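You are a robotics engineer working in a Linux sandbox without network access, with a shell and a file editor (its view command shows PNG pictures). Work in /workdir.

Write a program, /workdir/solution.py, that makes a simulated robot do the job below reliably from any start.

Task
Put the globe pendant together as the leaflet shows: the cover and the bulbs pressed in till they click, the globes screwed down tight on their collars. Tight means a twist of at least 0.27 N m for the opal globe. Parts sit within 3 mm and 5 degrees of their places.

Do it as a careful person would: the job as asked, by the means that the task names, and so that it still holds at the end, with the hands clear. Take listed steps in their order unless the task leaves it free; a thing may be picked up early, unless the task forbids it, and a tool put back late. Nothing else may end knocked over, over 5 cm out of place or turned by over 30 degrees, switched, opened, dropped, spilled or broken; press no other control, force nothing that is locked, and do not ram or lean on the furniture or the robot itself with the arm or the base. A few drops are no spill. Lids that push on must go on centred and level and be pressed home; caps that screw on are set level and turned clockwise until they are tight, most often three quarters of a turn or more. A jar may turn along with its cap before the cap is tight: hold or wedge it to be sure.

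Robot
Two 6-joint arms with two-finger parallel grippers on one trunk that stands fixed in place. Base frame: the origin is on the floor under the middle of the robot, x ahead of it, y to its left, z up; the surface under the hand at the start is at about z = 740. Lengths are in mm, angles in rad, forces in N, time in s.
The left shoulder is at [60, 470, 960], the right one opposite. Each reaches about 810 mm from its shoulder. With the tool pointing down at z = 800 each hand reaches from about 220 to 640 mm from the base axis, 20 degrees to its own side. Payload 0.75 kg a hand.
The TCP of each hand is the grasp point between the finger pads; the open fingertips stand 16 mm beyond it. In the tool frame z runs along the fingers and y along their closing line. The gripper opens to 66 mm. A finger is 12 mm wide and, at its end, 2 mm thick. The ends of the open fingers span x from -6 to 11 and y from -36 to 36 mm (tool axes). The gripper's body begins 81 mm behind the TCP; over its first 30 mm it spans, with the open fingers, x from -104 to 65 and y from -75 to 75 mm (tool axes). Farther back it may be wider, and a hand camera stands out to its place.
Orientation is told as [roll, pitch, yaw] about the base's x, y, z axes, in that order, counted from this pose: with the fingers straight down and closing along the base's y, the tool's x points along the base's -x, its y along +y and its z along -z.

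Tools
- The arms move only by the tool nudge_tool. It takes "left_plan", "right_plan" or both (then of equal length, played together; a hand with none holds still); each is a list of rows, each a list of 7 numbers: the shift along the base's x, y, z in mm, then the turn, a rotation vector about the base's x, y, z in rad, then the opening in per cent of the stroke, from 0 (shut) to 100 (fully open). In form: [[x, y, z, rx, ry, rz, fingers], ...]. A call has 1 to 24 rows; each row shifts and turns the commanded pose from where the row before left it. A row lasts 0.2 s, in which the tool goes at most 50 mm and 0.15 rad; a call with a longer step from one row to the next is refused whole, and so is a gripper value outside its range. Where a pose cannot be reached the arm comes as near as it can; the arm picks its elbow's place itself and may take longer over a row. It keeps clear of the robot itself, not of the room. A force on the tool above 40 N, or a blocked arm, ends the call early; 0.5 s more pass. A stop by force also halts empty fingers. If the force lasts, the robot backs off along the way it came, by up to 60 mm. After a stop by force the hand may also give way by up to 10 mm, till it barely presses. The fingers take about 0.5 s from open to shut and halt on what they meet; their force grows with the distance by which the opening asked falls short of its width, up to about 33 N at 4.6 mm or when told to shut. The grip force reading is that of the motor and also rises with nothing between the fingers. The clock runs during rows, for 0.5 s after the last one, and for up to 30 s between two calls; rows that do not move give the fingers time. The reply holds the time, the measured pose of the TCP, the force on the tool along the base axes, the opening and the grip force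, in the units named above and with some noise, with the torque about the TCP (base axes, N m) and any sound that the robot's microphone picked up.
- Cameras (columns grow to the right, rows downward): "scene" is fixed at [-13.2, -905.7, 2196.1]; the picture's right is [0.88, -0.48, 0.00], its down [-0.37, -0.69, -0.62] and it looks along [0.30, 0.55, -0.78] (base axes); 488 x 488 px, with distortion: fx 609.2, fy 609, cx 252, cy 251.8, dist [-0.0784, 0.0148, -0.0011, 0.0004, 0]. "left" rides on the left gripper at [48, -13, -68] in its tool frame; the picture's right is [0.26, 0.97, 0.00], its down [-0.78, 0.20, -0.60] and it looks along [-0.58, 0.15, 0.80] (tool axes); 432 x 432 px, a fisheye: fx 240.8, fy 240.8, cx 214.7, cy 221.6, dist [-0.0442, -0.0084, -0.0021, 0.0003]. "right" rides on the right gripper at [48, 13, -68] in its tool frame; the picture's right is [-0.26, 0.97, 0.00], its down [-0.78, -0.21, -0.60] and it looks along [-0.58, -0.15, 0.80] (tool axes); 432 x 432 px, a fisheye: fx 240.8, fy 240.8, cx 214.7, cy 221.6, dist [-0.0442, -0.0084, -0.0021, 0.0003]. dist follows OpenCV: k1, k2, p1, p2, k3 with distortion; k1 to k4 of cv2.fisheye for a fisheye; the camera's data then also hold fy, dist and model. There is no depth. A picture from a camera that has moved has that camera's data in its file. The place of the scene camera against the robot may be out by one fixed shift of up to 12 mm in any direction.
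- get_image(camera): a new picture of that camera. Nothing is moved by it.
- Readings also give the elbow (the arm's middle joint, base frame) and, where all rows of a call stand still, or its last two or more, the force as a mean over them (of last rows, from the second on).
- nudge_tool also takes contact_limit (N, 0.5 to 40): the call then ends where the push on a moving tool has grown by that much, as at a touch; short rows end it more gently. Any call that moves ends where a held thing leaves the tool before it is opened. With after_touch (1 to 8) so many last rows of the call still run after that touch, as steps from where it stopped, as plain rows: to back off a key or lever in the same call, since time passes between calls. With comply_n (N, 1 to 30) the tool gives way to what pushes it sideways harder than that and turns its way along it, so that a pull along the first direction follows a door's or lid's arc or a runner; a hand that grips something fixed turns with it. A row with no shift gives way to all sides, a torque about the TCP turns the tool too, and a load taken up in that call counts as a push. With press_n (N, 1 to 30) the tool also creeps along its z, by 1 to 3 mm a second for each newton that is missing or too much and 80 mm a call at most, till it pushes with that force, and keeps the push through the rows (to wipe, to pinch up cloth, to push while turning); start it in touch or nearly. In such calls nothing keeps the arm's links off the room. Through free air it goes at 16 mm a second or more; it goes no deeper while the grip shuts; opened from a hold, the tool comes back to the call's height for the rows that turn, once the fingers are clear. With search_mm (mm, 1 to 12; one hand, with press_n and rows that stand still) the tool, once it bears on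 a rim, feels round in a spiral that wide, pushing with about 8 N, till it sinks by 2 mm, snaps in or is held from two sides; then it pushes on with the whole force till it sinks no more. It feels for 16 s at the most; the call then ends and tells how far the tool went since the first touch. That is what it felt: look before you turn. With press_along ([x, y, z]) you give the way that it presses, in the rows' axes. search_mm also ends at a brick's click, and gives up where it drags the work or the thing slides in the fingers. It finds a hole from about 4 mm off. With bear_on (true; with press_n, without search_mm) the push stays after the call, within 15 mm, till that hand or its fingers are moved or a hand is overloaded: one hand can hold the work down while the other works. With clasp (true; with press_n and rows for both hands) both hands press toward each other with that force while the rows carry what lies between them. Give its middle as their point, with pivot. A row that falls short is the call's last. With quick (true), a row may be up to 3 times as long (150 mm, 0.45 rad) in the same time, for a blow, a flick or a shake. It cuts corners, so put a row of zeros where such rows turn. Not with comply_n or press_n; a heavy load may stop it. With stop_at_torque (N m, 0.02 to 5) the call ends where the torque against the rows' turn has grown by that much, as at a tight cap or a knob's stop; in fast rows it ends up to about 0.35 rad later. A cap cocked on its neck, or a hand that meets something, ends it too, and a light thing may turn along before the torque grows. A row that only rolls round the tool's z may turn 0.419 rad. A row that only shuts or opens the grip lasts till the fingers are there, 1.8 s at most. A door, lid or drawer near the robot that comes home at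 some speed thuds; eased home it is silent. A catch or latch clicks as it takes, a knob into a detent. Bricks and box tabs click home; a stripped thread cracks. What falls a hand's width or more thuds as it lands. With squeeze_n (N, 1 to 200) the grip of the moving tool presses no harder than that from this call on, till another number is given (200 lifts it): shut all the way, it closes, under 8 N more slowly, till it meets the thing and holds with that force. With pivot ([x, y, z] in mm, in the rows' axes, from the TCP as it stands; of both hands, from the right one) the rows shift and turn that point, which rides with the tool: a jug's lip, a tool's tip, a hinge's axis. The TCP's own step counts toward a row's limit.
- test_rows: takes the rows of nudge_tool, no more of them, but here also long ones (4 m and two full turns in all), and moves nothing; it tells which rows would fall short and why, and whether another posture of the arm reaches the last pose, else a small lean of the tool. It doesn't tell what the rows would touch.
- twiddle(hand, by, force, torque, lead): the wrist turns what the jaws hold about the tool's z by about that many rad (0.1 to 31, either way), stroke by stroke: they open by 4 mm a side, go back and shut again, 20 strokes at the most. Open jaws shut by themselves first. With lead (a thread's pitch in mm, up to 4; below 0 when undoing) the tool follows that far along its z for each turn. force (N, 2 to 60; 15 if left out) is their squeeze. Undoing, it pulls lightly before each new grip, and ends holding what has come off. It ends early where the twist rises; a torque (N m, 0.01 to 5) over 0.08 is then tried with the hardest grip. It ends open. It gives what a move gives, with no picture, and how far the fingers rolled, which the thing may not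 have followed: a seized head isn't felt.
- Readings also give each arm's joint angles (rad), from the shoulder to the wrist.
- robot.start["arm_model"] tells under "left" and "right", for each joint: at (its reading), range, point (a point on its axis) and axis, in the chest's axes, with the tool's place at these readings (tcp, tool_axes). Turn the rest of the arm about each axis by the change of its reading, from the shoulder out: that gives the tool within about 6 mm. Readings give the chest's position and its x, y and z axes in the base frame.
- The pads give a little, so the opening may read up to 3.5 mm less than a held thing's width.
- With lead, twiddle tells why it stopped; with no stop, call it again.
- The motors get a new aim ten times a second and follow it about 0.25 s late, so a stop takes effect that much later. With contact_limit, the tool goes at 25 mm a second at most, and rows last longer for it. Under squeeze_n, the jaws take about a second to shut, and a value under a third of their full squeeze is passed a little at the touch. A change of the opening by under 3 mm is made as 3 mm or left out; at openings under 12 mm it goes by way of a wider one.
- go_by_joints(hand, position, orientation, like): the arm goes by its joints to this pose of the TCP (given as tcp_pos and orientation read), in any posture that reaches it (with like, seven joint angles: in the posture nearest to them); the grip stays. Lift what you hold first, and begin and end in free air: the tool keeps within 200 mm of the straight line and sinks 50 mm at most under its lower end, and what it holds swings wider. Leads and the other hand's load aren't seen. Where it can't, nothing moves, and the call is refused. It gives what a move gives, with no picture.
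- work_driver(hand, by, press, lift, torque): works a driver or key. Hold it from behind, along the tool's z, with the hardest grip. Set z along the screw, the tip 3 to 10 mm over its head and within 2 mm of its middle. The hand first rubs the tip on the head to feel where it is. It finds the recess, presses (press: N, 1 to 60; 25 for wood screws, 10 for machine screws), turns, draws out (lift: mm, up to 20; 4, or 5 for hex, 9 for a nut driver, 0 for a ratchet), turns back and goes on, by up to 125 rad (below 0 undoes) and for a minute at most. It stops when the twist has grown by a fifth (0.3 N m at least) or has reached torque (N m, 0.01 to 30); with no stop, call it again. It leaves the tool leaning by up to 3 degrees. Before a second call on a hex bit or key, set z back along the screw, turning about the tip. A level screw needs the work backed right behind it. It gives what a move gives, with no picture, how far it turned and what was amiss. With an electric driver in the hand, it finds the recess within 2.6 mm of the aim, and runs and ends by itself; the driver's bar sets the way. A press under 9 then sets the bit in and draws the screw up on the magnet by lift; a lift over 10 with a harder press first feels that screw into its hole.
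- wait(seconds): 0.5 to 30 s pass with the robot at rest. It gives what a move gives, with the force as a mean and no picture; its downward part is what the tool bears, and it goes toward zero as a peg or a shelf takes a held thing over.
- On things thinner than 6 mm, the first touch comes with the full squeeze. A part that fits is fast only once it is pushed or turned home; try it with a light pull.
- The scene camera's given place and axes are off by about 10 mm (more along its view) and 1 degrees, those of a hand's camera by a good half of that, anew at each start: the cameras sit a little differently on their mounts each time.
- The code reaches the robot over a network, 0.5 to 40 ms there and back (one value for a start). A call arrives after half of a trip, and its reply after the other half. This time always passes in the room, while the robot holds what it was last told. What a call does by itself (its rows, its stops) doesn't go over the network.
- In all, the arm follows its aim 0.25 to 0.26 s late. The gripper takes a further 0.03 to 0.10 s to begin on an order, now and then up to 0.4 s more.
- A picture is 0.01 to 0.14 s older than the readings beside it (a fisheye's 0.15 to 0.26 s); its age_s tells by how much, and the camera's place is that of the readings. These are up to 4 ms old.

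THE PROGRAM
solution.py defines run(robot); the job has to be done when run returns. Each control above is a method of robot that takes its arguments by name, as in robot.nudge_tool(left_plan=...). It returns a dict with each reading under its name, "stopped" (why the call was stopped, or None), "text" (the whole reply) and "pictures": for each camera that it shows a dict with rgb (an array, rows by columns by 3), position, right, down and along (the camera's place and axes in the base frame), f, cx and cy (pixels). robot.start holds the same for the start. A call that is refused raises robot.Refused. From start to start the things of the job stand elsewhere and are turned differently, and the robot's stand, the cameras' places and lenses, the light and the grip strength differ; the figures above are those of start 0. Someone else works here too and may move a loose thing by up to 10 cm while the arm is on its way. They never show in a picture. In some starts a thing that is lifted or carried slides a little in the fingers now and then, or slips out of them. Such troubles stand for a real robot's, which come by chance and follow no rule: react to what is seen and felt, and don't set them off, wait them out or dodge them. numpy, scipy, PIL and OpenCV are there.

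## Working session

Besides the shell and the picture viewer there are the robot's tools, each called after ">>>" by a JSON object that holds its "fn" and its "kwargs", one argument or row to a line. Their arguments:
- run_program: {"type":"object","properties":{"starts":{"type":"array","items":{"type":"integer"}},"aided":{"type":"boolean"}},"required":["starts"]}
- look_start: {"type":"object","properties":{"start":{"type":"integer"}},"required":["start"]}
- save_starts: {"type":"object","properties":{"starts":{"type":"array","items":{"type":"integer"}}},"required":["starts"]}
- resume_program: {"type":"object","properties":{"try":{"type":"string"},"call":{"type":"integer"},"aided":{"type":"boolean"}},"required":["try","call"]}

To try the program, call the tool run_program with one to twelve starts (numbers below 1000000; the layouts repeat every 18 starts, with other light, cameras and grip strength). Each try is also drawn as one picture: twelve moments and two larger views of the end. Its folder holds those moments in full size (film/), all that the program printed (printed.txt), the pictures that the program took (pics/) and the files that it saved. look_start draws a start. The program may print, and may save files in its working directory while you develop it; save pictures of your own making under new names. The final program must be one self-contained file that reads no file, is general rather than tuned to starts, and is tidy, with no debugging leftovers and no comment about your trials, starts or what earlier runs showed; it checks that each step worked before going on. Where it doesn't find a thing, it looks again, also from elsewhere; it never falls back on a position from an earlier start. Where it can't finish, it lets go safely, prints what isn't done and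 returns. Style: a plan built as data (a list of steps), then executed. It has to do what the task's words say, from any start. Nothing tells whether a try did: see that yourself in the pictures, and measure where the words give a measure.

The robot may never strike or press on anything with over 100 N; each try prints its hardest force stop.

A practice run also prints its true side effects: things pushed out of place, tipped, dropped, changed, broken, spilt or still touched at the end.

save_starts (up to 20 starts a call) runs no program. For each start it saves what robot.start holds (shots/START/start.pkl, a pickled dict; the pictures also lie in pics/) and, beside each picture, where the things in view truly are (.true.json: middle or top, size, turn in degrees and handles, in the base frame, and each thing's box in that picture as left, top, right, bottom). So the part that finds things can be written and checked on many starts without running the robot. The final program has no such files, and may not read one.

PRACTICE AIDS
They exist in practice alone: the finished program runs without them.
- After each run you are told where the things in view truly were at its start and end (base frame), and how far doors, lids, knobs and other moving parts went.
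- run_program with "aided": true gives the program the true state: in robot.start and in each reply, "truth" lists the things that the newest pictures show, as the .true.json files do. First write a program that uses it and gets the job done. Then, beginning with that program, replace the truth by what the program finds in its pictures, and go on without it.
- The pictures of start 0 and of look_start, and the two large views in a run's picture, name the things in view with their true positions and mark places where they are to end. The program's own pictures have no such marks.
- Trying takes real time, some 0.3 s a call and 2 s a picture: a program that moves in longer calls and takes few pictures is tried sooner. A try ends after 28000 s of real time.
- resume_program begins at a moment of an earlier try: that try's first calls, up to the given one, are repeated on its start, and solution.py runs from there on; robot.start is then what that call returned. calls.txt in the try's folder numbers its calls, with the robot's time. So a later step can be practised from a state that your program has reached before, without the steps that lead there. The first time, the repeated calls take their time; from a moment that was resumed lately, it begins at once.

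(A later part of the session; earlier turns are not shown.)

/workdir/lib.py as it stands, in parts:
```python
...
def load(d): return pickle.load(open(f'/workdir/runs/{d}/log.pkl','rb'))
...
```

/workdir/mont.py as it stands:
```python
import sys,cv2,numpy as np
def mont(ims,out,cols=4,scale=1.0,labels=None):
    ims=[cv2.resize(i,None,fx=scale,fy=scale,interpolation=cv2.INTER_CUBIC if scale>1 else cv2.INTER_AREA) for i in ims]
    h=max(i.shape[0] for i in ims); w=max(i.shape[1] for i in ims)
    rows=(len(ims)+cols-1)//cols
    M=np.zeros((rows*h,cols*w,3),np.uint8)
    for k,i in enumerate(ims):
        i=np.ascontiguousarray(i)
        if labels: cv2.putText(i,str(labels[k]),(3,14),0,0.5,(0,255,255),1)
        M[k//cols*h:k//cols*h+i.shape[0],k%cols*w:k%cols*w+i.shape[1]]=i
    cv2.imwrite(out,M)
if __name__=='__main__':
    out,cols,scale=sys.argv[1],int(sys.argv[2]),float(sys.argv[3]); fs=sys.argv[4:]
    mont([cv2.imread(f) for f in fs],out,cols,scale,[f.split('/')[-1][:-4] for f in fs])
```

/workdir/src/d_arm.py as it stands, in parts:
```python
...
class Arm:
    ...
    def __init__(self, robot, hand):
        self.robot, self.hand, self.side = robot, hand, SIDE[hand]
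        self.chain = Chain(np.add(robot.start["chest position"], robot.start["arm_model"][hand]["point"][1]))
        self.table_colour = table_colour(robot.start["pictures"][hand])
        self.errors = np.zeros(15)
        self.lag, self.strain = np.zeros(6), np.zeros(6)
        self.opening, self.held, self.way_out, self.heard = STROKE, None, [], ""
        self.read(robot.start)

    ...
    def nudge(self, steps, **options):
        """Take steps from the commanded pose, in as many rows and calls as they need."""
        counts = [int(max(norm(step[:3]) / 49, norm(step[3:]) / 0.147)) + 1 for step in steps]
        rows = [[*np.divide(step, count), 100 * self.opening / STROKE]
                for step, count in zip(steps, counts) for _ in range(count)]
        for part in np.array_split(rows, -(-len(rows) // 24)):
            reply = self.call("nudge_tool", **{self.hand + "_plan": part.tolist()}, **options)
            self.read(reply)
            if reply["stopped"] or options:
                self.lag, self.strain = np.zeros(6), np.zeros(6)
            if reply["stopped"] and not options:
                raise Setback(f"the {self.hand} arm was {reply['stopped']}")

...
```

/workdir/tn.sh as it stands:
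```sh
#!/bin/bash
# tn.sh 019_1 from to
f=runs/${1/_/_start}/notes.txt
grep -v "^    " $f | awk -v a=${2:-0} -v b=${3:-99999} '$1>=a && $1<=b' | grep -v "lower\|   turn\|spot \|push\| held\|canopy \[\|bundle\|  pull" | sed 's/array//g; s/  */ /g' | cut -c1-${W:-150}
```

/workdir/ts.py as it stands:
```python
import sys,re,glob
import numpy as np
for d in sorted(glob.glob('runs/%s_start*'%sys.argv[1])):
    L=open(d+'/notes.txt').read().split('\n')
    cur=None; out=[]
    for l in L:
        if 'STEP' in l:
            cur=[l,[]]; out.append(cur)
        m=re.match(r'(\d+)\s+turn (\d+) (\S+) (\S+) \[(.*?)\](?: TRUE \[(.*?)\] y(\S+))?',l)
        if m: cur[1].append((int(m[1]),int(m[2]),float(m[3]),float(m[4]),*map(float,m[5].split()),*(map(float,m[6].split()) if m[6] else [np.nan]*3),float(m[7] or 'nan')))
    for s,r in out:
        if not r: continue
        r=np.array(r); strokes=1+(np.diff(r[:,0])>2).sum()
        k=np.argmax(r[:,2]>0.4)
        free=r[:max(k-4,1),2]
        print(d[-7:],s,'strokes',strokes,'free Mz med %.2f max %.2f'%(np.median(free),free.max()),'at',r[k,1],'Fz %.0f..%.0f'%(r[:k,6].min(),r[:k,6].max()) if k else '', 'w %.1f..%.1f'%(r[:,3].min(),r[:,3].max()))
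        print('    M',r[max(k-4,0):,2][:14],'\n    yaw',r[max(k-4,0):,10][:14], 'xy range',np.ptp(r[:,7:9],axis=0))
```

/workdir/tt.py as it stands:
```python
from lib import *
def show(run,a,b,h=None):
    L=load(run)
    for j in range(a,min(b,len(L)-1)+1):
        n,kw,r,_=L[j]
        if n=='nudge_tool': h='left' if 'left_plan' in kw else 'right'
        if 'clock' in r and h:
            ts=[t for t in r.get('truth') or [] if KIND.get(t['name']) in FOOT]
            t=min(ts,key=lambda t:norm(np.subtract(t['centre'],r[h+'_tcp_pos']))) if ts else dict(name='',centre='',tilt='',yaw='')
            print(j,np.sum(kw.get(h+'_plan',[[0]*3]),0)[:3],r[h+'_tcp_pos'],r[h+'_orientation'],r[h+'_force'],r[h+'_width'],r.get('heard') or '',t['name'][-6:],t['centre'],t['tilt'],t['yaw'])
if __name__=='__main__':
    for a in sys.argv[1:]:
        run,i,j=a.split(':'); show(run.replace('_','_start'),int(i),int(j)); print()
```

>>> {"fn": "run_program", "kwargs": {
  "starts": [13,8,6,10,9,4],
  "aided": true
}}

```text
start 13: the program ran to its end; ended at 2600 s after 1876 calls; force stops 0; side effects: none; picture: runs/020_start13/film.png
truly, at the start (base frame, mm): pendant canopy middle [528.0, 39.0, 803.0], turned -90.0 degrees; brass collar middle [400.0, -66.0, 744.0], turned -157.0 degrees; brass collar middle [628.0, 57.0, 744.0], turned 13.0 degrees; brass collar middle [343.0, 280.0, 744.0], turned 170.0 degrees; brass collar middle [299.0, -179.0, 744.0], turned -54.0 degrees; terminal cover middle [254.0, -85.0, 750.0], turned -134.0 degrees; capsule bulb middle [620.0, -131.0, 761.0], turned -117.0 degrees; opal globe middle [620.0, 452.0, 772.0], turned -43.0 degrees; capsule bulb middle [544.0, -276.0, 761.0], turned 15.0 degrees; opal globe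 middle [365.0, 430.0, 772.0], turned 156.0 degrees; capsule bulb middle [380.0, -332.0, 761.0], turned -27.0 degrees; opal globe middle [354.0, 282.0, 781.0], turned -166.0 degrees; opal globe middle [618.0, 326.0, 772.0], turned -175.0 degrees; globe holder middle [495.0, 360.0, 752.0], turned -90.0 degrees; bulb holder middle [490.0, -270.0, 750.0], turned -90.0 degrees
truly, at the end (base frame, mm): pendant canopy middle [480.0, 39.0, 803.0], turned -90.0 degrees; brass collar middle [481.0, -21.0, 854.0], turned -168.0 degrees; brass collar middle [480.0, 189.0, 819.0], turned -88.0 degrees; terminal cover middle [480.0, 39.0, 766.0], turned -90.0 degrees; opal globe middle [481.0, 189.0, 856.0], turned -67.0 degrees; opal globe middle [480.0, 99.0, 891.0], turned -150.0 degrees; opal globe middle [480.0, -111.0, 856.0], turned 116.0 degrees; opal globe middle [480.0, -21.0, 891.0], turned 165.0 degrees; globe holder middle [495.0, 360.0, 752.0], turned -90.0 degrees; bulb holder middle [490.0, -270.0, 750.0], turned -90.0 degrees
While trying to bring the other parts within reach: things round a collar have moved.
While trying to set collar 4 on: no collar was found.
While trying to press bulb 2 in: things round a bulb have moved.
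While trying to press bulb 4 in: things round a bulb have moved.
The pendant is put together.
real 4163 s, cpu 139 s, 1876 calls, 272 pics (465 s)

start 8: the program ran to its end; ended at 2408 s after 1740 calls; force stops 0; side effects: none; picture: runs/020_start8/film.png
truly, at the start (base frame, mm): pendant canopy middle [523.0, 46.0, 803.0], turned -93.0 degrees; brass collar middle [393.0, -68.0, 744.0], turned 164.0 degrees; brass collar middle [323.0, 128.0, 744.0], turned -23.0 degrees; brass collar middle [418.0, -168.0, 744.0], turned 83.0 degrees; brass collar middle [618.0, -291.0, 744.0], turned -84.0 degrees; terminal cover middle [328.0, 41.0, 750.0], turned 54.0 degrees; capsule bulb middle [618.0, -207.0, 761.0], turned -106.0 degrees; opal globe middle [503.0, 505.0, 772.0], turned 2.0 degrees; capsule bulb middle [622.0, -297.0, 761.0], turned 33.0 degrees; opal globe middle [613.0, 418.0, 772.0], turned -166.0 degrees; capsule bulb middle [404.0, -174.0, 770.0], turned -165.0 degrees; opal globe middle [640.0, 128.0, 772.0], turned -114.0 degrees; capsule bulb middle [571.0, -264.0, 748.0], turned -79.0 degrees; opal globe middle [336.0, 338.0, 772.0], turned -99.0 degrees; bulb holder middle [504.0, -268.0, 750.0], turned -92.0 degrees; globe holder middle [485.0, 401.0, 752.0], turned -97.0 degrees
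truly, at the end (base frame, mm): pendant canopy middle [517.0, 44.0, 803.0], turned -93.0 degrees; brass collar middle [509.0, -106.0, 819.0], turned 153.0 degrees; brass collar middle [527.0, 194.0, 819.0], turned 61.0 degrees; brass collar middle [521.0, 103.0, 854.0], turned -167.0 degrees; brass collar middle [514.0, -16.0, 854.0], turned -25.0 degrees; terminal cover middle [517.0, 44.0, 766.0], turned 87.0 degrees; opal globe middle [526.0, 193.0, 856.0], turned 10.0 degrees; opal globe middle [521.0, 104.0, 891.0], turned -171.0 degrees; opal globe middle [514.0, -16.0, 891.0], turned -125.0 degrees; opal globe middle [508.0, -106.0, 856.0], turned -80.0 degrees; globe holder middle [485.0, 401.0, 752.0], turned -97.0 degrees; bulb holder middle [504.0, -268.0, 750.0], turned -92.0 degrees
While trying to set collar 2 on: the left arm was stopped in row 4 (left hand): the held thing left the tool; the commanded pose is now the measured one.
While trying to set collar 3 on: things round a collar have moved.
While trying to set globe 1 on: the globe has shifted too far in the fingers.
The pendant is put together.
real 3997 s, cpu 157 s, 1740 calls, 235 pics (414 s)

start 6: the program ran to its end; ended at 2039 s after 1588 calls; force stops 0; side effects: none; picture: runs/020_start6/film.png
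truly, at the start (base frame, mm): pendant canopy middle [600.0, -45.0, 803.0], turned -94.0 degrees; brass collar middle [326.0, 10.0, 744.0], turned 96.0 degrees; brass collar middle [459.0, 105.0, 744.0], turned -152.0 degrees; brass collar middle [346.0, -139.0, 744.0], turned 79.0 degrees; brass collar middle [226.0, -192.0, 744.0], turned -16.0 degrees; terminal cover middle [432.0, -366.0, 750.0], turned 76.0 degrees; capsule bulb middle [484.0, -487.0, 761.0], turned -154.0 degrees; opal globe middle [643.0, 215.0, 772.0], turned -54.0 degrees; capsule bulb middle [398.0, -250.0, 761.0], turned -169.0 degrees; opal globe middle [340.0, 247.0, 772.0], turned 89.0 degrees; capsule bulb middle [430.0, -158.0, 761.0], turned -2.0 degrees; opal globe middle [368.0, 172.0, 772.0], turned -5.0 degrees; capsule bulb middle [491.0, -439.0, 747.0], turned -110.0 degrees; opal globe middle [263.0, 285.0, 772.0], turned 102.0 degrees; bulb holder middle [561.0, -413.0, 750.0], turned -109.0 degrees; globe holder middle [495.0, 260.0, 752.0], turned -90.0 degrees
truly, at the end (base frame, mm): pendant canopy middle [585.0, -45.0, 803.0], turned -93.0 degrees; brass collar middle [588.0, 15.0, 854.0], turned 32.0 degrees; brass collar middle [592.0, 106.0, 819.0], turned 180.0 degrees; brass collar middle [582.0, -105.0, 854.0], turned -141.0 degrees; brass collar middle [579.0, -195.0, 819.0], turned -151.0 degrees; terminal cover middle [585.0, -45.0, 766.0], turned -92.0 degrees; opal globe middle [583.0, -105.0, 891.0], turned 132.0 degrees; opal globe middle [592.0, 105.0, 856.0], turned -65.0 degrees; opal globe middle [578.0, -195.0, 856.0], turned -17.0 degrees; opal globe middle [588.0, 15.0, 891.0], turned 62.0 degrees; globe holder middle [495.0, 260.0, 752.0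], turned -90.0 degrees; bulb holder middle [561.0, -413.0, 750.0], turned -109.0 degrees
The pendant is put together.
real 4089 s, cpu 90 s, 1588 calls, 163 pics (294 s)

start 10: the program ran to its end; ended at 1954 s after 1458 calls; force stops 0; side effects: none; picture: runs/020_start10/film.png
truly, at the start (base frame, mm): pendant canopy middle [520.0, -50.0, 803.0], turned -90.0 degrees; brass collar middle [687.0, 213.0, 744.0], turned -142.0 degrees; brass collar middle [270.0, -65.0, 744.0], turned 101.0 degrees; brass collar middle [616.0, -65.0, 744.0], turned 90.0 degrees; brass collar middle [413.0, -255.0, 744.0], turned 69.0 degrees; terminal cover middle [608.0, -178.0, 750.0], turned -89.0 degrees; capsule bulb middle [390.0, -404.0, 761.0], turned -4.0 degrees; opal globe middle [418.0, 398.0, 772.0], turned -5.0 degrees; capsule bulb middle [519.0, -522.0, 761.0], turned -27.0 degrees; opal globe middle [522.0, 390.0, 772.0], turned -160.0 degrees; capsule bulb middle [445.0, -289.0, 747.0], turned 60.0 degrees; opal globe middle [410.0, 105.0, 769.0], turned 174.0 degrees; capsule bulb middle [422.0, -431.0, 761.0], turned 26.0 degrees; opal globe middle [391.0, 47.0, 772.0], turned 143.0 degrees; globe holder middle [495.0, 260.0, 752.0], turned -90.0 degrees; bulb holder middle [511.0, -356.0, 750.0], turned -106.0 degrees
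truly, at the end (base frame, mm): pendant canopy middle [473.0, -51.0, 803.0], turned -89.0 degrees; brass collar middle [469.0, 99.0, 819.0], turned -132.0 degrees; brass collar middle [472.0, 9.0, 854.0], turned 111.0 degrees; brass collar middle [474.0, -110.0, 854.0], turned 121.0 degrees; brass collar middle [476.0, -202.0, 819.0], turned 9.0 degrees; terminal cover middle [473.0, -51.0, 766.0], turned -89.0 degrees; opal globe middle [469.0, 99.0, 856.0], turned -168.0 degrees; opal globe middle [471.0, 9.0, 891.0], turned 26.0 degrees; opal globe middle [474.0, -111.0, 891.0], turned 124.0 degrees; opal globe middle [476.0, -201.0, 856.0], turned 122.0 degrees; bulb holder middle [511.0, -356.0, 750.0], turned -106.0 degrees; globe holder middle [495.0, 260.0, 752.0], turned -90.0 degrees
The pendant is put together.
real 3228 s, cpu 85 s, 1458 calls, 161 pics (298 s)

start 9: the program ran to its end; ended at 2714 s after 1939 calls; force stops 0; side effects: none; picture: runs/020_start9/film.png
truly, at the start (base frame, mm): pendant canopy middle [522.0, 113.0, 803.0], turned -88.0 degrees; brass collar middle [735.0, 348.0, 744.0], turned -157.0 degrees; brass collar middle [380.0, 82.0, 744.0], turned -7.0 degrees; brass collar middle [251.0, 96.0, 744.0], turned -137.0 degrees; brass collar middle [311.0, -179.0, 744.0], turned -132.0 degrees; terminal cover middle [623.0, 66.0, 750.0], turned -24.0 degrees; capsule bulb middle [389.0, -296.0, 761.0], turned -65.0 degrees; opal globe middle [408.0, 361.0, 786.0], turned 78.0 degrees; capsule bulb middle [549.0, -289.0, 761.0], turned -28.0 degrees; opal globe middle [411.0, 178.0, 772.0], turned 166.0 degrees; capsule bulb middle [511.0, -353.0, 761.0], turned 165.0 degrees; opal globe middle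 [632.0, 313.0, 772.0], turned 179.0 degrees; capsule bulb middle [570.0, -200.0, 761.0], turned -73.0 degrees; opal globe middle [511.0, 421.0, 786.0], turned 16.0 degrees; bulb holder middle [490.0, -220.0, 750.0], turned -90.0 degrees; globe holder middle [449.0, 412.0, 752.0], turned -85.0 degrees
truly, at the end (base frame, mm): pendant canopy middle [421.0, 99.0, 803.0], turned -102.0 degrees; brass collar middle [452.0, 246.0, 819.0], turned -139.0 degrees; brass collar middle [408.0, 41.0, 854.0], turned -61.0 degrees; brass collar middle [390.0, -47.0, 819.0], turned 133.0 degrees; terminal cover middle [421.0, 99.0, 766.0], turned -101.0 degrees; opal globe middle [433.0, 158.0, 891.0], turned 90.0 degrees; opal globe middle [391.0, -47.0, 856.0], turned 59.0 degrees; opal globe middle [409.0, 41.0, 891.0], turned 70.0 degrees; opal globe middle [451.0, 246.0, 856.0], turned -53.0 degrees; globe holder middle [448.0, 412.0, 752.0], turned -86.0 degrees; bulb holder middle [490.0, -220.0, 750.0], turned -90.0 degrees
While trying to set collar 4 on: things round a collar have moved.
While trying to screw globe 3 tight: the fingers did not take the globe.
While trying to set globe 4 on: things round a globe have moved.
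While trying to set globe 4 on: no globe was found.
The pendant is put together.
real 4400 s, cpu 174 s, 1939 calls, 283 pics (500 s)

start 4: the program ran to its end; ended at 1878 s after 1396 calls; force stops 0; side effects: none; picture: runs/020_start4/film.png
truly, at the start (base frame, mm): pendant canopy middle [577.0, -59.0, 803.0], turned -80.0 degrees; brass collar middle [276.0, 64.0, 744.0], turned 144.0 degrees; brass collar middle [304.0, -156.0, 744.0], turned 99.0 degrees; brass collar middle [447.0, -11.0, 744.0], turned 157.0 degrees; brass collar middle [284.0, -303.0, 744.0], turned -86.0 degrees; terminal cover middle [575.0, -316.0, 750.0], turned 150.0 degrees; capsule bulb middle [541.0, -410.0, 761.0], turned -158.0 degrees; opal globe middle [401.0, -20.0, 772.0], turned -119.0 degrees; capsule bulb middle [389.0, -408.0, 761.0], turned 89.0 degrees; opal globe middle [545.0, 376.0, 772.0], turned -96.0 degrees; capsule bulb middle [467.0, -182.0, 761.0], turned -28.0 degrees; opal globe middle [628.0, 243.0, 772.0], turned 150.0 degrees; capsule bulb middle [433.0, -464.0, 761.0], turned -114.0 degrees; opal globe middle [363.0, 250.0, 772.0], turned 87.0 degrees; bulb holder middle [460.0, -368.0, 750.0], turned -99.0 degrees; globe holder middle [495.0, 260.0, 752.0], turned -90.0 degrees
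truly, at the end (base frame, mm): pendant canopy middle [570.0, -58.0, 803.0], turned -80.0 degrees; brass collar middle [544.0, 90.0, 819.0], turned -148.0 degrees; brass collar middle [582.0, -117.0, 854.0], turned 8.0 degrees; brass collar middle [560.0, 1.0, 854.0], turned -148.0 degrees; brass collar middle [597.0, -206.0, 819.0], turned 124.0 degrees; terminal cover middle [570.0, -58.0, 766.0], turned 100.0 degrees; capsule bulb middle [581.0, -117.0, 880.0], turned 101.0 degrees; opal globe middle [597.0, -206.0, 856.0], turned 138.0 degrees; capsule bulb middle [560.0, 1.0, 879.0], turned -79.0 degrees; opal globe middle [544.0, 90.0, 856.0], turned -6.0 degrees; opal globe middle [628.0, 243.0, 772.0], turned 150.0 degrees; opal globe middle [330.0, 401.0, 772.0], turned 136.0 degrees; bulb holder middle [460.0, -368.0, 750.0], turned -99.0 degrees; globe holder middle [495.0, 260.0, 752.0], turned -90.0 degrees
While trying to set globe 3 on: a part that had clicked has come out.
While trying to set globe 3 on: no bulb was found.
While trying to set globe 3 on: a bulb is no longer where it was.
While trying to set globe 3 on: no bulb was found.
While trying to set globe 3 on: no bulb was found.
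DEV STOP no bulb was found 1397 STEP set globe 3 on
real 3037 s, cpu 145 s, 1396 calls, 236 pics (374 s)
```

```bash
cd /workdir; ./tn.sh 020_4 1020 1400 | head -50; grep -n "HEARD pop" runs/020_*/notes.txt; python3 ts.py 020 | cut -c1-170
```

```text
1037 HEARD pop
1060 SETBACK a part that had clicked has come out
1076 PARKED globe [327.1 401.9 773.8] TRUE [ 2.9 -0.9 0.2] y136 t0
1138 SURVEY 
1138 STEP set globe 3 on
1138 SETBACK no bulb was found
1202 SURVEY 
1202 STEP set globe 3 on
1209 SETBACK a bulb is no longer where it was
1273 SURVEY 
1273 STEP set globe 3 on
1273 SETBACK no bulb was found
1335 SURVEY 
1335 STEP set globe 3 on
1335 SETBACK no bulb was found
1397 SURVEY 
1397 STEP set globe 3 on
1397 SETBACK no bulb was found
runs/020_start4/notes.txt:643:1037 HEARD pop
start10 808 STEP screw globe 1 tight strokes 3 free Mz med 0.05 max 0.12 at 750.0 Fz -4..18 w 54.8..58.3
    M [0.02 0.02 0.01 0.28 0.63] 
    yaw [166. 152. 138. 126. 121.] xy range [0. 0.]
start10 981 STEP screw globe 2 tight strokes 3 free Mz med 0.07 max 0.13 at 758.0 Fz -0..16 w 53.7..58.6
    M [0.05 0.27 0.34 0.06 1.  ] 
    yaw [-146. -158. -164. -164. -168.] xy range [0. 0.]
start10 1158 STEP screw globe 3 tight strokes 3 free Mz med 0.06 max 0.10 at 739.0 Fz 1..14 w 55.9..58.6
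    M [0.07 0.05 0.03 0.21 0.55 0.59] 
    yaw [175. 161. 147. 134. 126. 124.] xy range [0. 0.]
start10 1320 STEP screw globe 4 tight strokes 6 free Mz med 0.17 max 0.25 at 750.0 Fz -1..8 w 56.7..58.3
    M [0.23 0.17 0.17 0.12 0.63 0.78] 
    yaw [72. 58. 43. 31. 28. 26.] xy range [1. 1.]
start13 1241 STEP screw globe 1 tight strokes 3 free Mz med 0.06 max 0.15 at 753.0 Fz 2..16 w 55.1..58.3
    M [0.07 0.08 0.04 0.21 0.45 0.34 0.7 ] 
    yaw [166. 153. 138. 125. 118. 118. 116.] xy range [0. 0.]
start13 1404 STEP screw globe 2 tight strokes 3 free Mz med 0.05 max 0.13 at 754.0 Fz -1..18 w 54.7..58.3
    M [ 0.1  -0.03  0.16  0.04  0.84] 
    yaw [-27. -41. -54. -61. -67.] xy range [0. 0.]
start13 1570 STEP screw globe 3 tight strokes 6 free Mz med 0.18 max 0.26 at 753.0 Fz -3..8 w 56.9..58.7
    M [0.16 0.23 0.16 0.32 0.64 0.78] 
    yaw [-143. -154. -169.  178.  168.  165.] xy range [1. 1.]
start13 1775 STEP screw globe 4 tight strokes 3 free Mz med 0.06 max 0.11 at 754.0 Fz -2..13 w 56.2..58.7
    M [0.09 0.08 0.06 0.19 0.66] 
    yaw [-100. -114. -128. -141. -150.] xy range [2. 0.]
_start4 682 STEP screw globe 1 tight strokes 5 free Mz med 0.10 max 0.18 at 733.0 Fz -1..4 w 56.1..57.4
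    M [0.02 0.05 0.08 0.1  0.45 0.56 0.75] 
    yaw [-166. -180.  165.  152.  141.  139.  137.] xy range [3. 1.]
_start4 859 STEP screw globe 2 tight strokes 6 free Mz med 0.11 max 0.23 at 741.0 Fz -3..11 w 55.8..58.6
    M [0.12 0.16 0.18 0.38 0.63] 
    yaw [27. 13.  9. -2. -6.] xy range [5. 2.]
_start6 683 STEP screw globe 1 tight strokes 5 free Mz med 0.09 max 0.17 at 735.0 Fz -3..5 w 56.7..58.4
    M [0.08 0.05 0.05 0.21 0.68] 
    yaw [ 31.  17.   3. -10. -18.] xy range [1. 0.]
_start6 865 STEP screw globe 2 tight strokes 7 free Mz med 0.19 max 0.26 at 741.0 Fz 1..15 w 56.7..58.8
    M [0.26 0.18 0.13 0.05 0.59 0.8 ] 
    yaw [-10. -23. -37. -51. -64. -66.] xy range [2. 1.]
_start6 1096 STEP screw globe 3 tight strokes 7 free Mz med 0.15 max 0.21 at 734.0 Fz -0..14 w 56.7..58.2
    M [0.13 0.15 0.18 0.15 0.46 0.61 0.66] 
    yaw [-175.  171.  157.  149.  136.  133.  131.] xy range [2. 0.]
_start6 1387 STEP screw globe 4 tight strokes 11 free Mz med 0.16 max 0.25 at 748.0 Fz 0..8 w 56.7..57.3
    M [0.12 0.23 0.19 0.13 0.59 0.31 1.04] 
    yaw [112.  97.  94.  82.  68.  65.  62.] xy range [4. 2.]
_start8 1078 STEP screw globe 1 tight strokes 4 free Mz med 0.06 max 0.11 at 749.0 Fz -7..16 w 55.5..58.3
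    M [0.09 0.1  0.06 0.37 0.62] 
    yaw [-37. -51. -65. -77. -80.] xy range [2. 1.]
_start8 1249 STEP screw globe 2 tight strokes 3 free Mz med 0.08 max 0.13 at 738.0 Fz -0..19 w 56.8..58.5
    M [0.1  0.1  0.08 0.26 0.71] 
    yaw [57. 44. 29. 17. 10.] xy range [1. 0.]
_start8 1407 STEP screw globe 3 tight strokes 7 free Mz med 0.15 max 0.24 at 731.0 Fz 1..14 w 56.2..57.6
    M [0.17 0.16 0.14 0.29 0.67] 
    yaw [ -79.  -93. -106. -116. -125.] xy range [0. 1.]
_start8 1611 STEP screw globe 4 tight strokes 5 free Mz med 0.17 max 0.23 at 751.0 Fz -1..12 w 57.0..58.3
    M [0.23 0.19 0.16 0.37 0.47 0.86] 
    yaw [-125. -138. -152. -164. -167. -171.] xy range [0. 1.]
_start9 922 STEP screw globe 1 tight strokes 5 free Mz med 0.11 max 0.15 at 738.0 Fz -6..10 w 55.9..58.2
    M [0.11 0.07 0.02 0.17 0.5  0.68] 
    yaw [124. 110.  96.  83.  74.  72.] xy range [7. 2.]
_start9 1089 STEP screw globe 2 tight strokes 3 free Mz med 0.06 max 0.14 at 754.0 Fz -7..21 w 55.4..58.2
    M [0.07 0.09 0.07 0.18 0.58] 
    yaw [ 10.  -5. -19. -32. -40.] xy range [2. 0.]
_start9 1276 STEP screw globe 3 tight strokes 2 free Mz med 0.05 max 0.05 at 14.0  w 52.7..56.8
    M [0.05 0.07 0.04 0.07 0.03 0.06 0.07 0.08 0.09 0.09 0.1  0.11 0.08 0.12] 
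    yaw [ 97.  83.  70.  55.  41.  27.  13.  -1. -14. -28. -43. -56. -57. -12.] xy range [22.  4.]
_start9 1406 STEP screw globe 3 tight strokes 3 free Mz med 0.06 max 0.12 at 545.0 Fz -0..16 w 56.1..58.4
    M [0.04 0.09 0.09 0.15 0.51 0.63 0.45 0.77] 
    yaw [125. 111.  97.  83.  73.  71.  71.  70.] xy range [1. 0.]
_start9 1833 STEP screw globe 4 tight strokes 3 free Mz med 0.06 max 0.13 at 739.0 Fz -6..19 w 56.6..58.4
    M [0.06 0.06 0.05 0.19 0.68] 
    yaw [139. 125. 111.  97.  90.] xy range [1. 1.]
```

View /workdir/runs/020_start9/film.png

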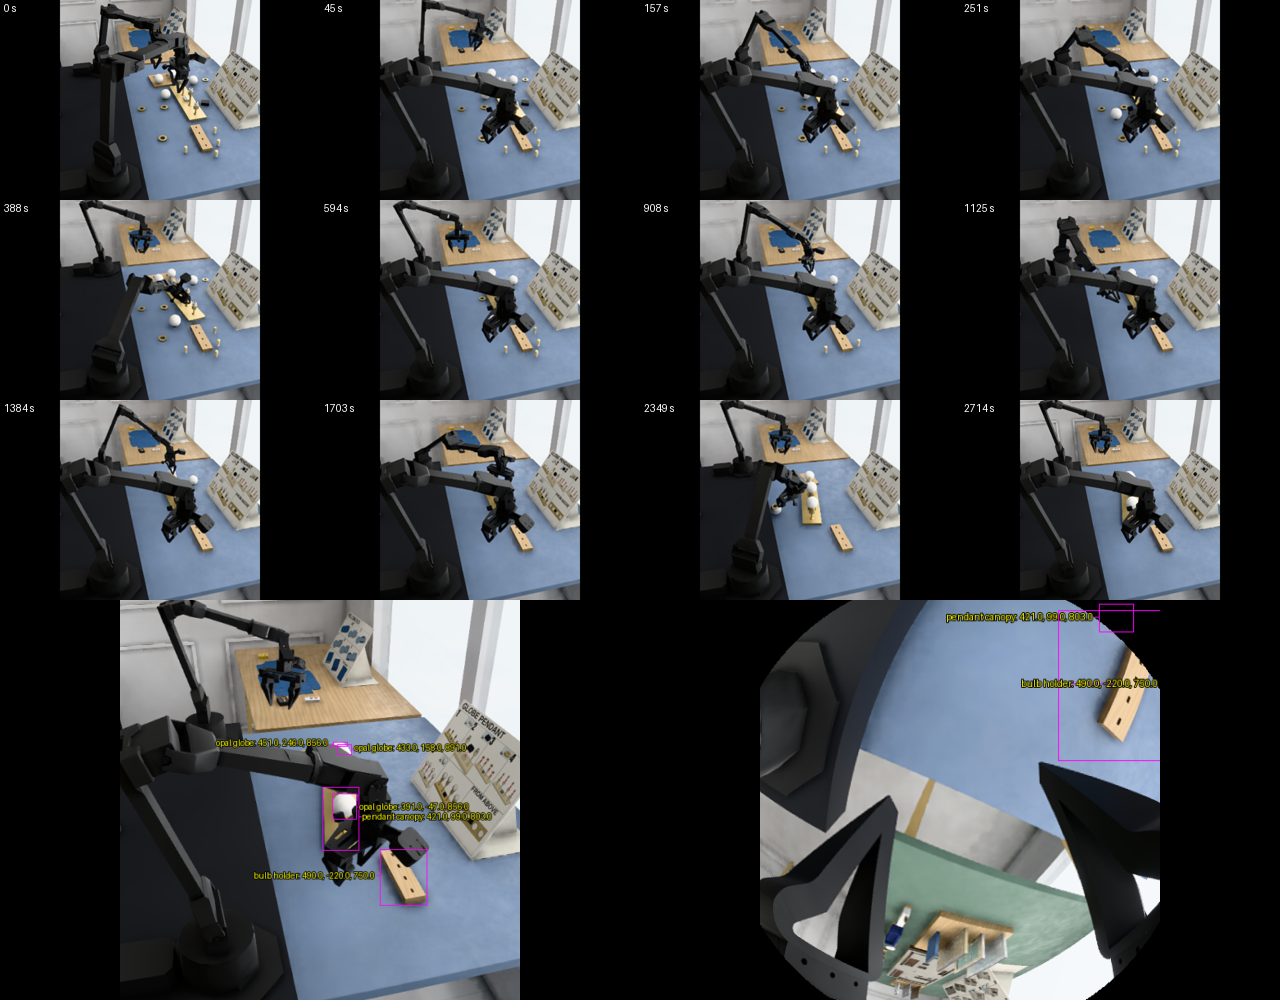

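```bash
cd /workdir && cat > tn2.sh <<'EOF'
#!/bin/bash
grep -v "^    " runs/${1/_/_start}/notes.txt | awk -v a=$2 -v b=$3 '$1>=a && $1<=b' | sed 's/array//g; s/  */ /g' | cut -c1-${W:-140}
EOF
chmod +x tn2.sh; ./tn2.sh 020_4 990 1045; python3 tt.py 020_4:1022:1040 | cut -c1-170
```

```text
991 canopy [-2.7 1.8 0.5] [-0.3 0.4 0.6] 0.60 0.20
991 CHECK globe 1 [ 0.2 -0.1 0.2] tilt 0.50 0.85 1.00 TRUE [ 1.1 -3.8 -0. ] y-6 t0
991 STEP set globe 3 on
995 spot globe [-1. -0.7 -0.1] 0.71 1.00 1.00
998 spot globe [ 0.9 -0.3 0.2] 0.71 1.00 1.00
998 inspect globe [361.4 251.7 774. ] t1 y90 16.85 TRUE [ 1.6 -1.7 0. ] y87 t0
998 PICK left globe [361.4 251.7 774. ] cost 14.93 lean 60->60 open 66.00
1004 spot globe [-1. -0.9 0.2] 0.71 1.00 1.00
1008 spot globe [ 0.5 -0.5 0. ] 0.54 1.00 0.77
1009 lower [ -5.9 1.6 -20.3] [ 0.6 -0.5 2.1] 4.0
1010 lower [ -4.8 1.8 -18.4] [-1.5 1.7 1.9] 0.8
1011 lower [ -4. 1.6 -14.7] [-0.7 0.5 3. ] 4.0
1012 lower [ -2.4 2.1 -11.2] [-0.9 0.8 1.4] 4.0
1013 lower [-1.6 1.5 -7. ] [-0.2 0.5 2.5] 4.0
1014 lower [-1.5 1.3 -3.4] [ 0.3 -0.4 2.3] 4.0
1015 lower [-0.4 -0.1 -1.1] [ 0.7 -1.8 2.8] 2.8
1016 lower [-0.3 -0.4 0.6] [ 0.9 -0.7 3.1] 1.4
1017 gripped 58.90 [ 0. -0.6 0.7] TRUE [ 2.1 -0.3 -0.2] y87 t0
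1021 held [ 0.1 0.1 -0.2] [-0. -0. 0.] 0.79 76 76 w 58.90 
1025 held [0.1 0. 0. ] [-0. 0. 0.] 0.73 70 70 w 58.90 
1025 canopy [0.6 0.1 0.6] [-0.2 0.4 -0.4] 0.67 0.14
1028 held [ 0. -0. -0.] [ 0. -0. -0.] 0.79 76 76 w 58.90 
1028 canopy [-0.2 -0.2 0.6] [-0.2 0.7 -0.1] 0.56 0.18
1030 lower [ 10.6 6.2 -40.5] [ 6.2 -7.8 1.3] 4.0
1031 lower [ 11. 5.5 -40.4] [ 8.1 -10.6 2.9] 4.0
1032 lower [ 10.8 5.5 -40.4] [-0.1 -1.5 2.3] 4.0
1033 lower [ 10.1 5.5 -40.2] [ 5.8 -9.1 4.8] 4.0
1034 lower [ 10. 5.9 -40. ] [ 6.5 -9.6 6.5] 4.0
1037 HEARD pop
1040 held [-0.4 0. 0.2] [ 0.2 -0.8 -0.8] 0.76 73 74 w 58.90 
1040 canopy [-0.1 -0. 0.5] [-0.2 0.6 0.3] 0.60 0.17
1042 lower [ 11.6 6.3 -42.2] [ 0.3 -1.2 1.3] 4.0
1043 lower [ 6.3 0.4 -42. ] [ 2.4 -2.7 0. ] 0.3
1044 lower [ 5.1 0.7 -46. ] [-3.9 4. 0.3] 0.3
1045 lower [ 4.6 0.5 -45.9] [-4.1 2.9 1. ] 1.8
1022 [  85.2 -119.   172.7] [527.0, -103.9, 1016.3] [0.607, -0.983, -1.59] [-8.5, 9.3, -1.7] 58.9   globe [537.0, -106.0, 1002.0] 1 -34.0
1023 [0 0 0] [527.1, -104.0, 1016.5] [0.607, -0.984, -1.59] [-8.3, 9.2, -1.4] 58.9   globe [537.0, -106.0, 1003.0] 1 -34.0
1025 [ 28.3 -18.  -54.2] [555.1, -123.3, 961.5] [0.583, -0.99, -1.559] [-7.3, 7.7, 0.1] 58.9   globe [565.0, -125.0, 948.0] 0 -33.0
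1026 [0 0 0] [555.2, -123.3, 961.4] [0.583, -0.99, -1.559] [-6.9, 8.1, -0.5] 58.9   globe [565.0, -125.0, 948.0] 0 -33.0
1028 [ 3.9 -0.3 -5.4] [559.1, -123.9, 957.2] [0.592, -0.983, -1.567] [-5.2, 5.2, 0.0] 58.9   globe [569.0, -125.0, 943.0] 1 -33.0
1029 [ 3.  3. -4.] [561.1, -123.1, 945.6] [0.599, -0.976, -1.578] [6.2, -7.8, 1.3] 58.9   globe [571.0, -124.0, 932.0] 2 -33.0
1030 [ 3.  3. -4.] [560.6, -122.2, 945.4] [0.604, -0.982, -1.59] [8.1, -10.6, 2.9] 58.9   globe [571.0, -124.0, 932.0] 1 -34.0
1031 [ 3.  3. -4.] [560.8, -121.9, 945.4] [0.605, -0.988, -1.594] [-0.1, -1.5, 2.3] 58.9   globe [571.0, -123.0, 932.0] 1 -34.0
1032 [ 3.  3. -4.] [561.1, -121.9, 945.1] [0.62, -0.988, -1.609] [5.8, -9.1, 4.8] 58.9   globe [571.0, -123.0, 932.0] 2 -34.0
1033 [ 3.  3. -4.] [561.1, -121.9, 944.9] [0.628, -0.995, -1.623] [6.5, -9.6, 6.5] 58.9   globe [571.0, -123.0, 932.0] 2 -34.0
1034 [ 0.   0.  14.1] [577.4, -104.8, 951.2] [0.602, -0.977, -1.571] [-9.2, 10.5, -0.1] 58.9   globe [588.0, -106.0, 938.0] 2 -32.0
1035 [-21.6 -22.  -13. ] [567.6, -117.7, 940.3] [0.578, -0.967, -1.543] [1.0, 2.7, 0.2] 58.9   globe [577.0, -118.0, 926.0] 1 -33.0
1036 [-40.2  14.4  79.7] [517.1, -115.7, 995.4] [0.555, -0.974, -1.557] [12.4, -14.7, -0.2] 58.9 pop  globe [527.0, -118.0, 982.0] 4 -36.0
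1037 [ 42.5  -6.2 -43.7] [554.8, -121.4, 973.6] [0.598, -0.998, -1.573] [-10.1, 11.2, -0.7] 58.9   globe [565.0, -123.0, 960.0] 6 -35.0
1038 [0 0 0] [554.9, -121.4, 973.7] [0.601, -0.998, -1.572] [-9.0, 9.7, -0.7] 58.9   globe [565.0, -123.0, 960.0] 6 -35.0
1040 [  3.9  -1.9 -18. ] [558.6, -123.7, 957.1] [0.602, -0.967, -1.58] [-2.1, 3.0, 0.9] 58.9   globe [568.0, -124.0, 943.0] 5 -35.0
```

```bash
cd /workdir && python3 - <<'EOF'
from lib import *
L=load('020_start4')
np.set_printoptions(precision=3)
for i in (1022,1025,1028,1029,1031,1033,1034,1035):
    r=L[i][2]; print(i,r['left_joint angles'],[l for l in r['text'].split('\n') if not l.startswith(('left_','right_','clock','chest','truth'))][:3])
print([ (j) for j in L[0][2]['arm_model']['left']['range']])
import collections
C=collections.Counter()
import re
for d in glob.glob('runs/020_*'):
    L=load(d[5:])
    for i,(n,kw,r,_) in enumerate(L):
        if n=='nudge_tool':
            for l in r['text'].split('\n'):
                if not l.startswith(('left_','right_','clock','chest','truth')): C[re.sub(r'[-\d.]+','#',l)[:200]]+=1
for k,v in C.most_common(20): print(v,k)
EOF
```

```text
1022 [0.885, 0.834, 0.0, 0.77, 0.017, 0.44, -0.384] ["left joints allow a turn about the tool's z of: [2.618, -3.316]"]
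1025 [0.871, 1.115, 0.0, 0.405, 0.033, 0.527, -0.386] ["left joints allow a turn about the tool's z of: [2.618, -3.316]"]
1028 [0.867, 1.183, 0.0, 0.283, 0.033, 0.585, -0.394] ["left joints allow a turn about the tool's z of: [2.618, -3.316]"]
1029 [0.864, 1.18, 0.0, 0.328, 0.045, 0.546, -0.415] ["left joints allow a turn about the tool's z of: [2.618, -3.491]"]
1031 [0.859, 1.143, 0.0, 0.41, 0.079, 0.49, -0.449] ["left joints allow a turn about the tool's z of: [2.618, -3.491]"]
1033 [0.857, 1.129, 0.0, 0.447, 0.103, 0.456, -0.482] ["left joints allow a turn about the tool's z of: [2.618, -3.491]"]
1034 [0.826, 1.126, 0.0, 0.419, 0.096, 0.508, -0.473] ["left joints allow a turn about the tool's z of: [2.618, -3.491]"]
1035 [0.853, 1.227, 0.0, 0.243, 0.03, 0.599, -0.394] ["left joints allow a turn about the tool's z of: [2.618, -3.316]"]
[[-3.05433, 3.05433], [-1.81514, 1.22173], [0.0, 0.0], [0.03491, 3.10669], [-3.05433, 3.05433], [-1.8326, 2.19911], [-3.05433, 3.05433]]
3766 left joints allow a turn about the tool's z of: [#, #]
3531 right joints allow a turn about the tool's z of: [#, #]
30 heard: snap
9 left hand out of reach, approached as far as the arm can: row # (row #: joint # at its end (# is at the shoulder); short by # mm and # rad)
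7 the right tool went since the first touch: [#, #, #]
7 stopped in row # (right hand): it sank and bears again, or is held from two sides; the commanded pose is now the measured one
5 right hand out of reach, approached as far as the arm can: row # (row #: joint # at its end (# is at the shoulder); short by # mm and # rad)
1 heard: pop
1 the left tool went since the first touch: [#, #, #]
1 stopped in row # (left hand): it sank and bears again, or is held from two sides; the commanded pose is now the measured one
1 stopped in row # (left hand): the held thing left the tool; the commanded pose is now the measured one
```

```bash
cd /workdir && ./tn2.sh 020_9 1276 1345 | cut -c1-110; python3 - <<'EOF'
from lib import *
L=load('020_start9')
for i in range(1288,1325,2):
    r=L[i][2]
    if 'clock' in r: print(i,r['left_joint angles'] if 'left_plan' in L[i][1] else r['right_joint angles'])
EOF
```

```text
1276 canopy [-1.1 0.9 0.1] [-0.1 -0.4 -0.2] 0.65 0.15
1276 CHECK globe 2 [ 0.2 -0.4 3.9] tilt 0.39 0.93 1.00 TRUE [ 7.2 -0.5 3.8] y110 t0
1276 STEP screw globe 3 tight
1276 STROKES left 10.00 168.00
1280 canopy [ 0.2 -0.6 0.1] [-0.1 -0.3 -0.2] 0.75 0.29
1285 lower [ 1.5 0.3 -6.1] [ 8.1 -9.8 0.7] 4.0
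1286 lower [ 1.2 -1.2 4.6] [ 11. -13.7 0.6] 4.0
1288 turn 14 0.05 56.80 [ 12.5 -14.5 0.9] TRUE [5.9 1.1 2.5] y97 t1
1289 turn 28 0.07 56.80 [ 15.1 -16.8 1.4] TRUE [6.9 0.1 1.5] y83 t0
1290 turn 42 0.04 56.80 [ 10.9 -12.9 0.9] TRUE [6.9 0.1 1.5] y70 t0
1291 turn 56 0.07 56.80 [ 12.7 -14.2 1.5] TRUE [6.9 0.1 1.5] y55 t0
1292 turn 70 0.03 56.80 [ 12.9 -14.6 -0.1] TRUE [6.9 0.1 1.5] y41 t0
1293 turn 84 0.06 56.80 [ 13.3 -13.5 2.2] TRUE [6.9 0.1 1.5] y27 t0
1294 turn 98 0.07 56.80 [ -8.8 8.2 -10.6] TRUE [1.9 1.1 1.5] y13 t0
1295 turn 112 0.08 56.80 [-8.3 7.3 -0.2] TRUE [2.9 1.1 1.5] y-1 t0
1296 turn 126 0.09 56.80 [-15.1 15.1 0.4] TRUE [3.9 1.1 1.5] y-14 t1
1297 turn 140 0.09 56.80 [-8.9 7.3 -0.4] TRUE [3.9 1.1 1.5] y-28 t1
1298 turn 154 0.10 56.80 [-13.8 12.9 -0.4] TRUE [4.9 1.1 1.5] y-43 t1
1299 turn 168 0.11 56.60 [-8. 7. 0.7] TRUE [2.9 1.1 1.5] y-56 t0
1300 turn 168 0.08 56.60 [-12.2 10. -11. ] TRUE [1.9 1.1 0.5] y-57 t0
1306 lower [ -7.3 -5.4 -14.4] [-7.4 12.4 2.3] 4.0
1307 lower [-6.6 -5.7 -6.8] [10. -8.2 3.1] 4.0
1308 lower [-6.6 -5.5 -4.7] [-0.4 5.9 6.1] 4.0
1310 turn 182 0.12 55.00 [11.2 -4.4 2.8] TRUE [ 1.9 -1.9 1.5] y-12 t0
1311 turn 196 0.11 55.00 [14.1 -7.4 2.7] TRUE [-1.1 -1.9 2.5] y-26 t1
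1312 turn 210 0.12 54.70 [ 7.5 -3.6 0.3] TRUE [-6.1 -2.9 0.5] y-40 t0
1313 turn 224 0.08 54.70 [ 16. -13.8 4.4] TRUE [-7.1 -2.9 1.5] y-54 t0
1314 turn 238 0.06 54.70 [ 1.7 -0.3 -7.5] TRUE [-11.1 -2.9 0.5] y-69 t0
1315 turn 252 0.02 54.70 [ 2.9 -3.5 -2.3] TRUE [-13.1 -2.9 0.5] y-83 t0
1316 turn 266 0.07 54.70 [ 0.3 -0.3 -3. ] TRUE [-15.1 -1.9 0.5] y-98 t0
1317 turn 280 0.03 54.70 [-2.7 0.1 -1.4] TRUE [-15.1 -1.9 0.5] y-112 t0
1318 turn 294 0.17 53.60 [-13.7 11.7 3.4] TRUE [-15.1 -1.9 0.5] y-122 t0
1319 turn 307 0.31 52.70 [-16.1 14. 4.1] TRUE [-14.1 -1.9 0.5] y-131 t0
1325 lower [-2. -1.9 -9.5] [ 6.8 -8.1 3. ] 4.0
1326 lower [-1.3 -2.1 -2. ] [ 9.1 -8.5 3.4] 4.0
1327 lower [-1.2 -2.1 -2. ] [-4.3 8.7 -2.6] 1.2
1328 lower [-1.3 -2. -2. ] [ 0.2 1.7 -2. ] 1.2
1329 lower [-1.4 -1.9 -2. ] [ 7. -7.1 3.6] 1.2
1330 lower [-1.6 -2.2 -1.1] [ 3.4 -1.7 3.2] 1.2
1331 lower [-1.6 -2.1 -1.2] [1. 3.3 1.9] 0.7
1332 lower [-1.6 -2.2 -1.2] [-7.8 12.1 -1.3] 0.7
1333 lower [-1.7 -2.1 -1.1] [-0.3 4.9 1.9] 0.7
1334 lower [-1.7 -2.1 -1.1] [-5.2 11. 1. ] 0.7
1335 lower [-1.8 -2.1 -1.1] [-6.8 14.1 0.5] 0.7
1336 lower [-2. -2. -1.1] [1.1 3.8 6.2] 1.7
1340 SETBACK the fingers did not take the globe
1288 [0.853, 0.846, 0.0, 0.766, -0.129, 1.408, 0.983]
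1290 [0.833, 0.798, 0.0, 0.859, -0.066, 1.314, 0.475]
1292 [0.808, 0.775, 0.0, 0.901, 0.017, 1.271, -0.052]
1294 [0.785, 0.81, 0.0, 0.836, 0.098, 1.351, -0.572]
1296 [0.764, 0.874, 0.0, 0.714, 0.155, 1.464, -1.068]
1298 [0.759, 1.018, 0.0, 0.442, 0.176, 1.676, -1.536]
1300 [0.763, 1.059, 0.0, 0.354, 0.18, 1.744, -1.545]
1302 [0.756, 0.976, 0.0, 0.529, 0.183, 1.627, -1.562]
1304 [0.852, 0.942, 0.0, 0.539, -0.164, 1.6, 1.45]
1306 [0.855, 0.967, 0.0, 0.522, -0.175, 1.613, 1.464]
1308 [0.857, 0.969, 0.0, 0.525, -0.176, 1.609, 1.48]
1310 [0.85, 0.853, 0.0, 0.744, -0.138, 1.412, 1.011]
1312 [0.845, 0.808, 0.0, 0.831, -0.07, 1.321, 0.511]
1314 [0.834, 0.78, 0.0, 0.881, 0.019, 1.278, -0.026]
1316 [0.824, 0.806, 0.0, 0.834, 0.093, 1.342, -0.545]
1318 [0.817, 0.881, 0.0, 0.693, 0.148, 1.478, -1.0]
1320 [0.853, 0.927, 0.0, 0.595, 0.136, 1.538, -0.976]
1322 [0.846, 0.778, 0.0, 0.84, -0.052, 1.316, 0.312]
1324 [0.866, 0.962, 0.0, 0.522, -0.176, 1.618, 1.464]
```

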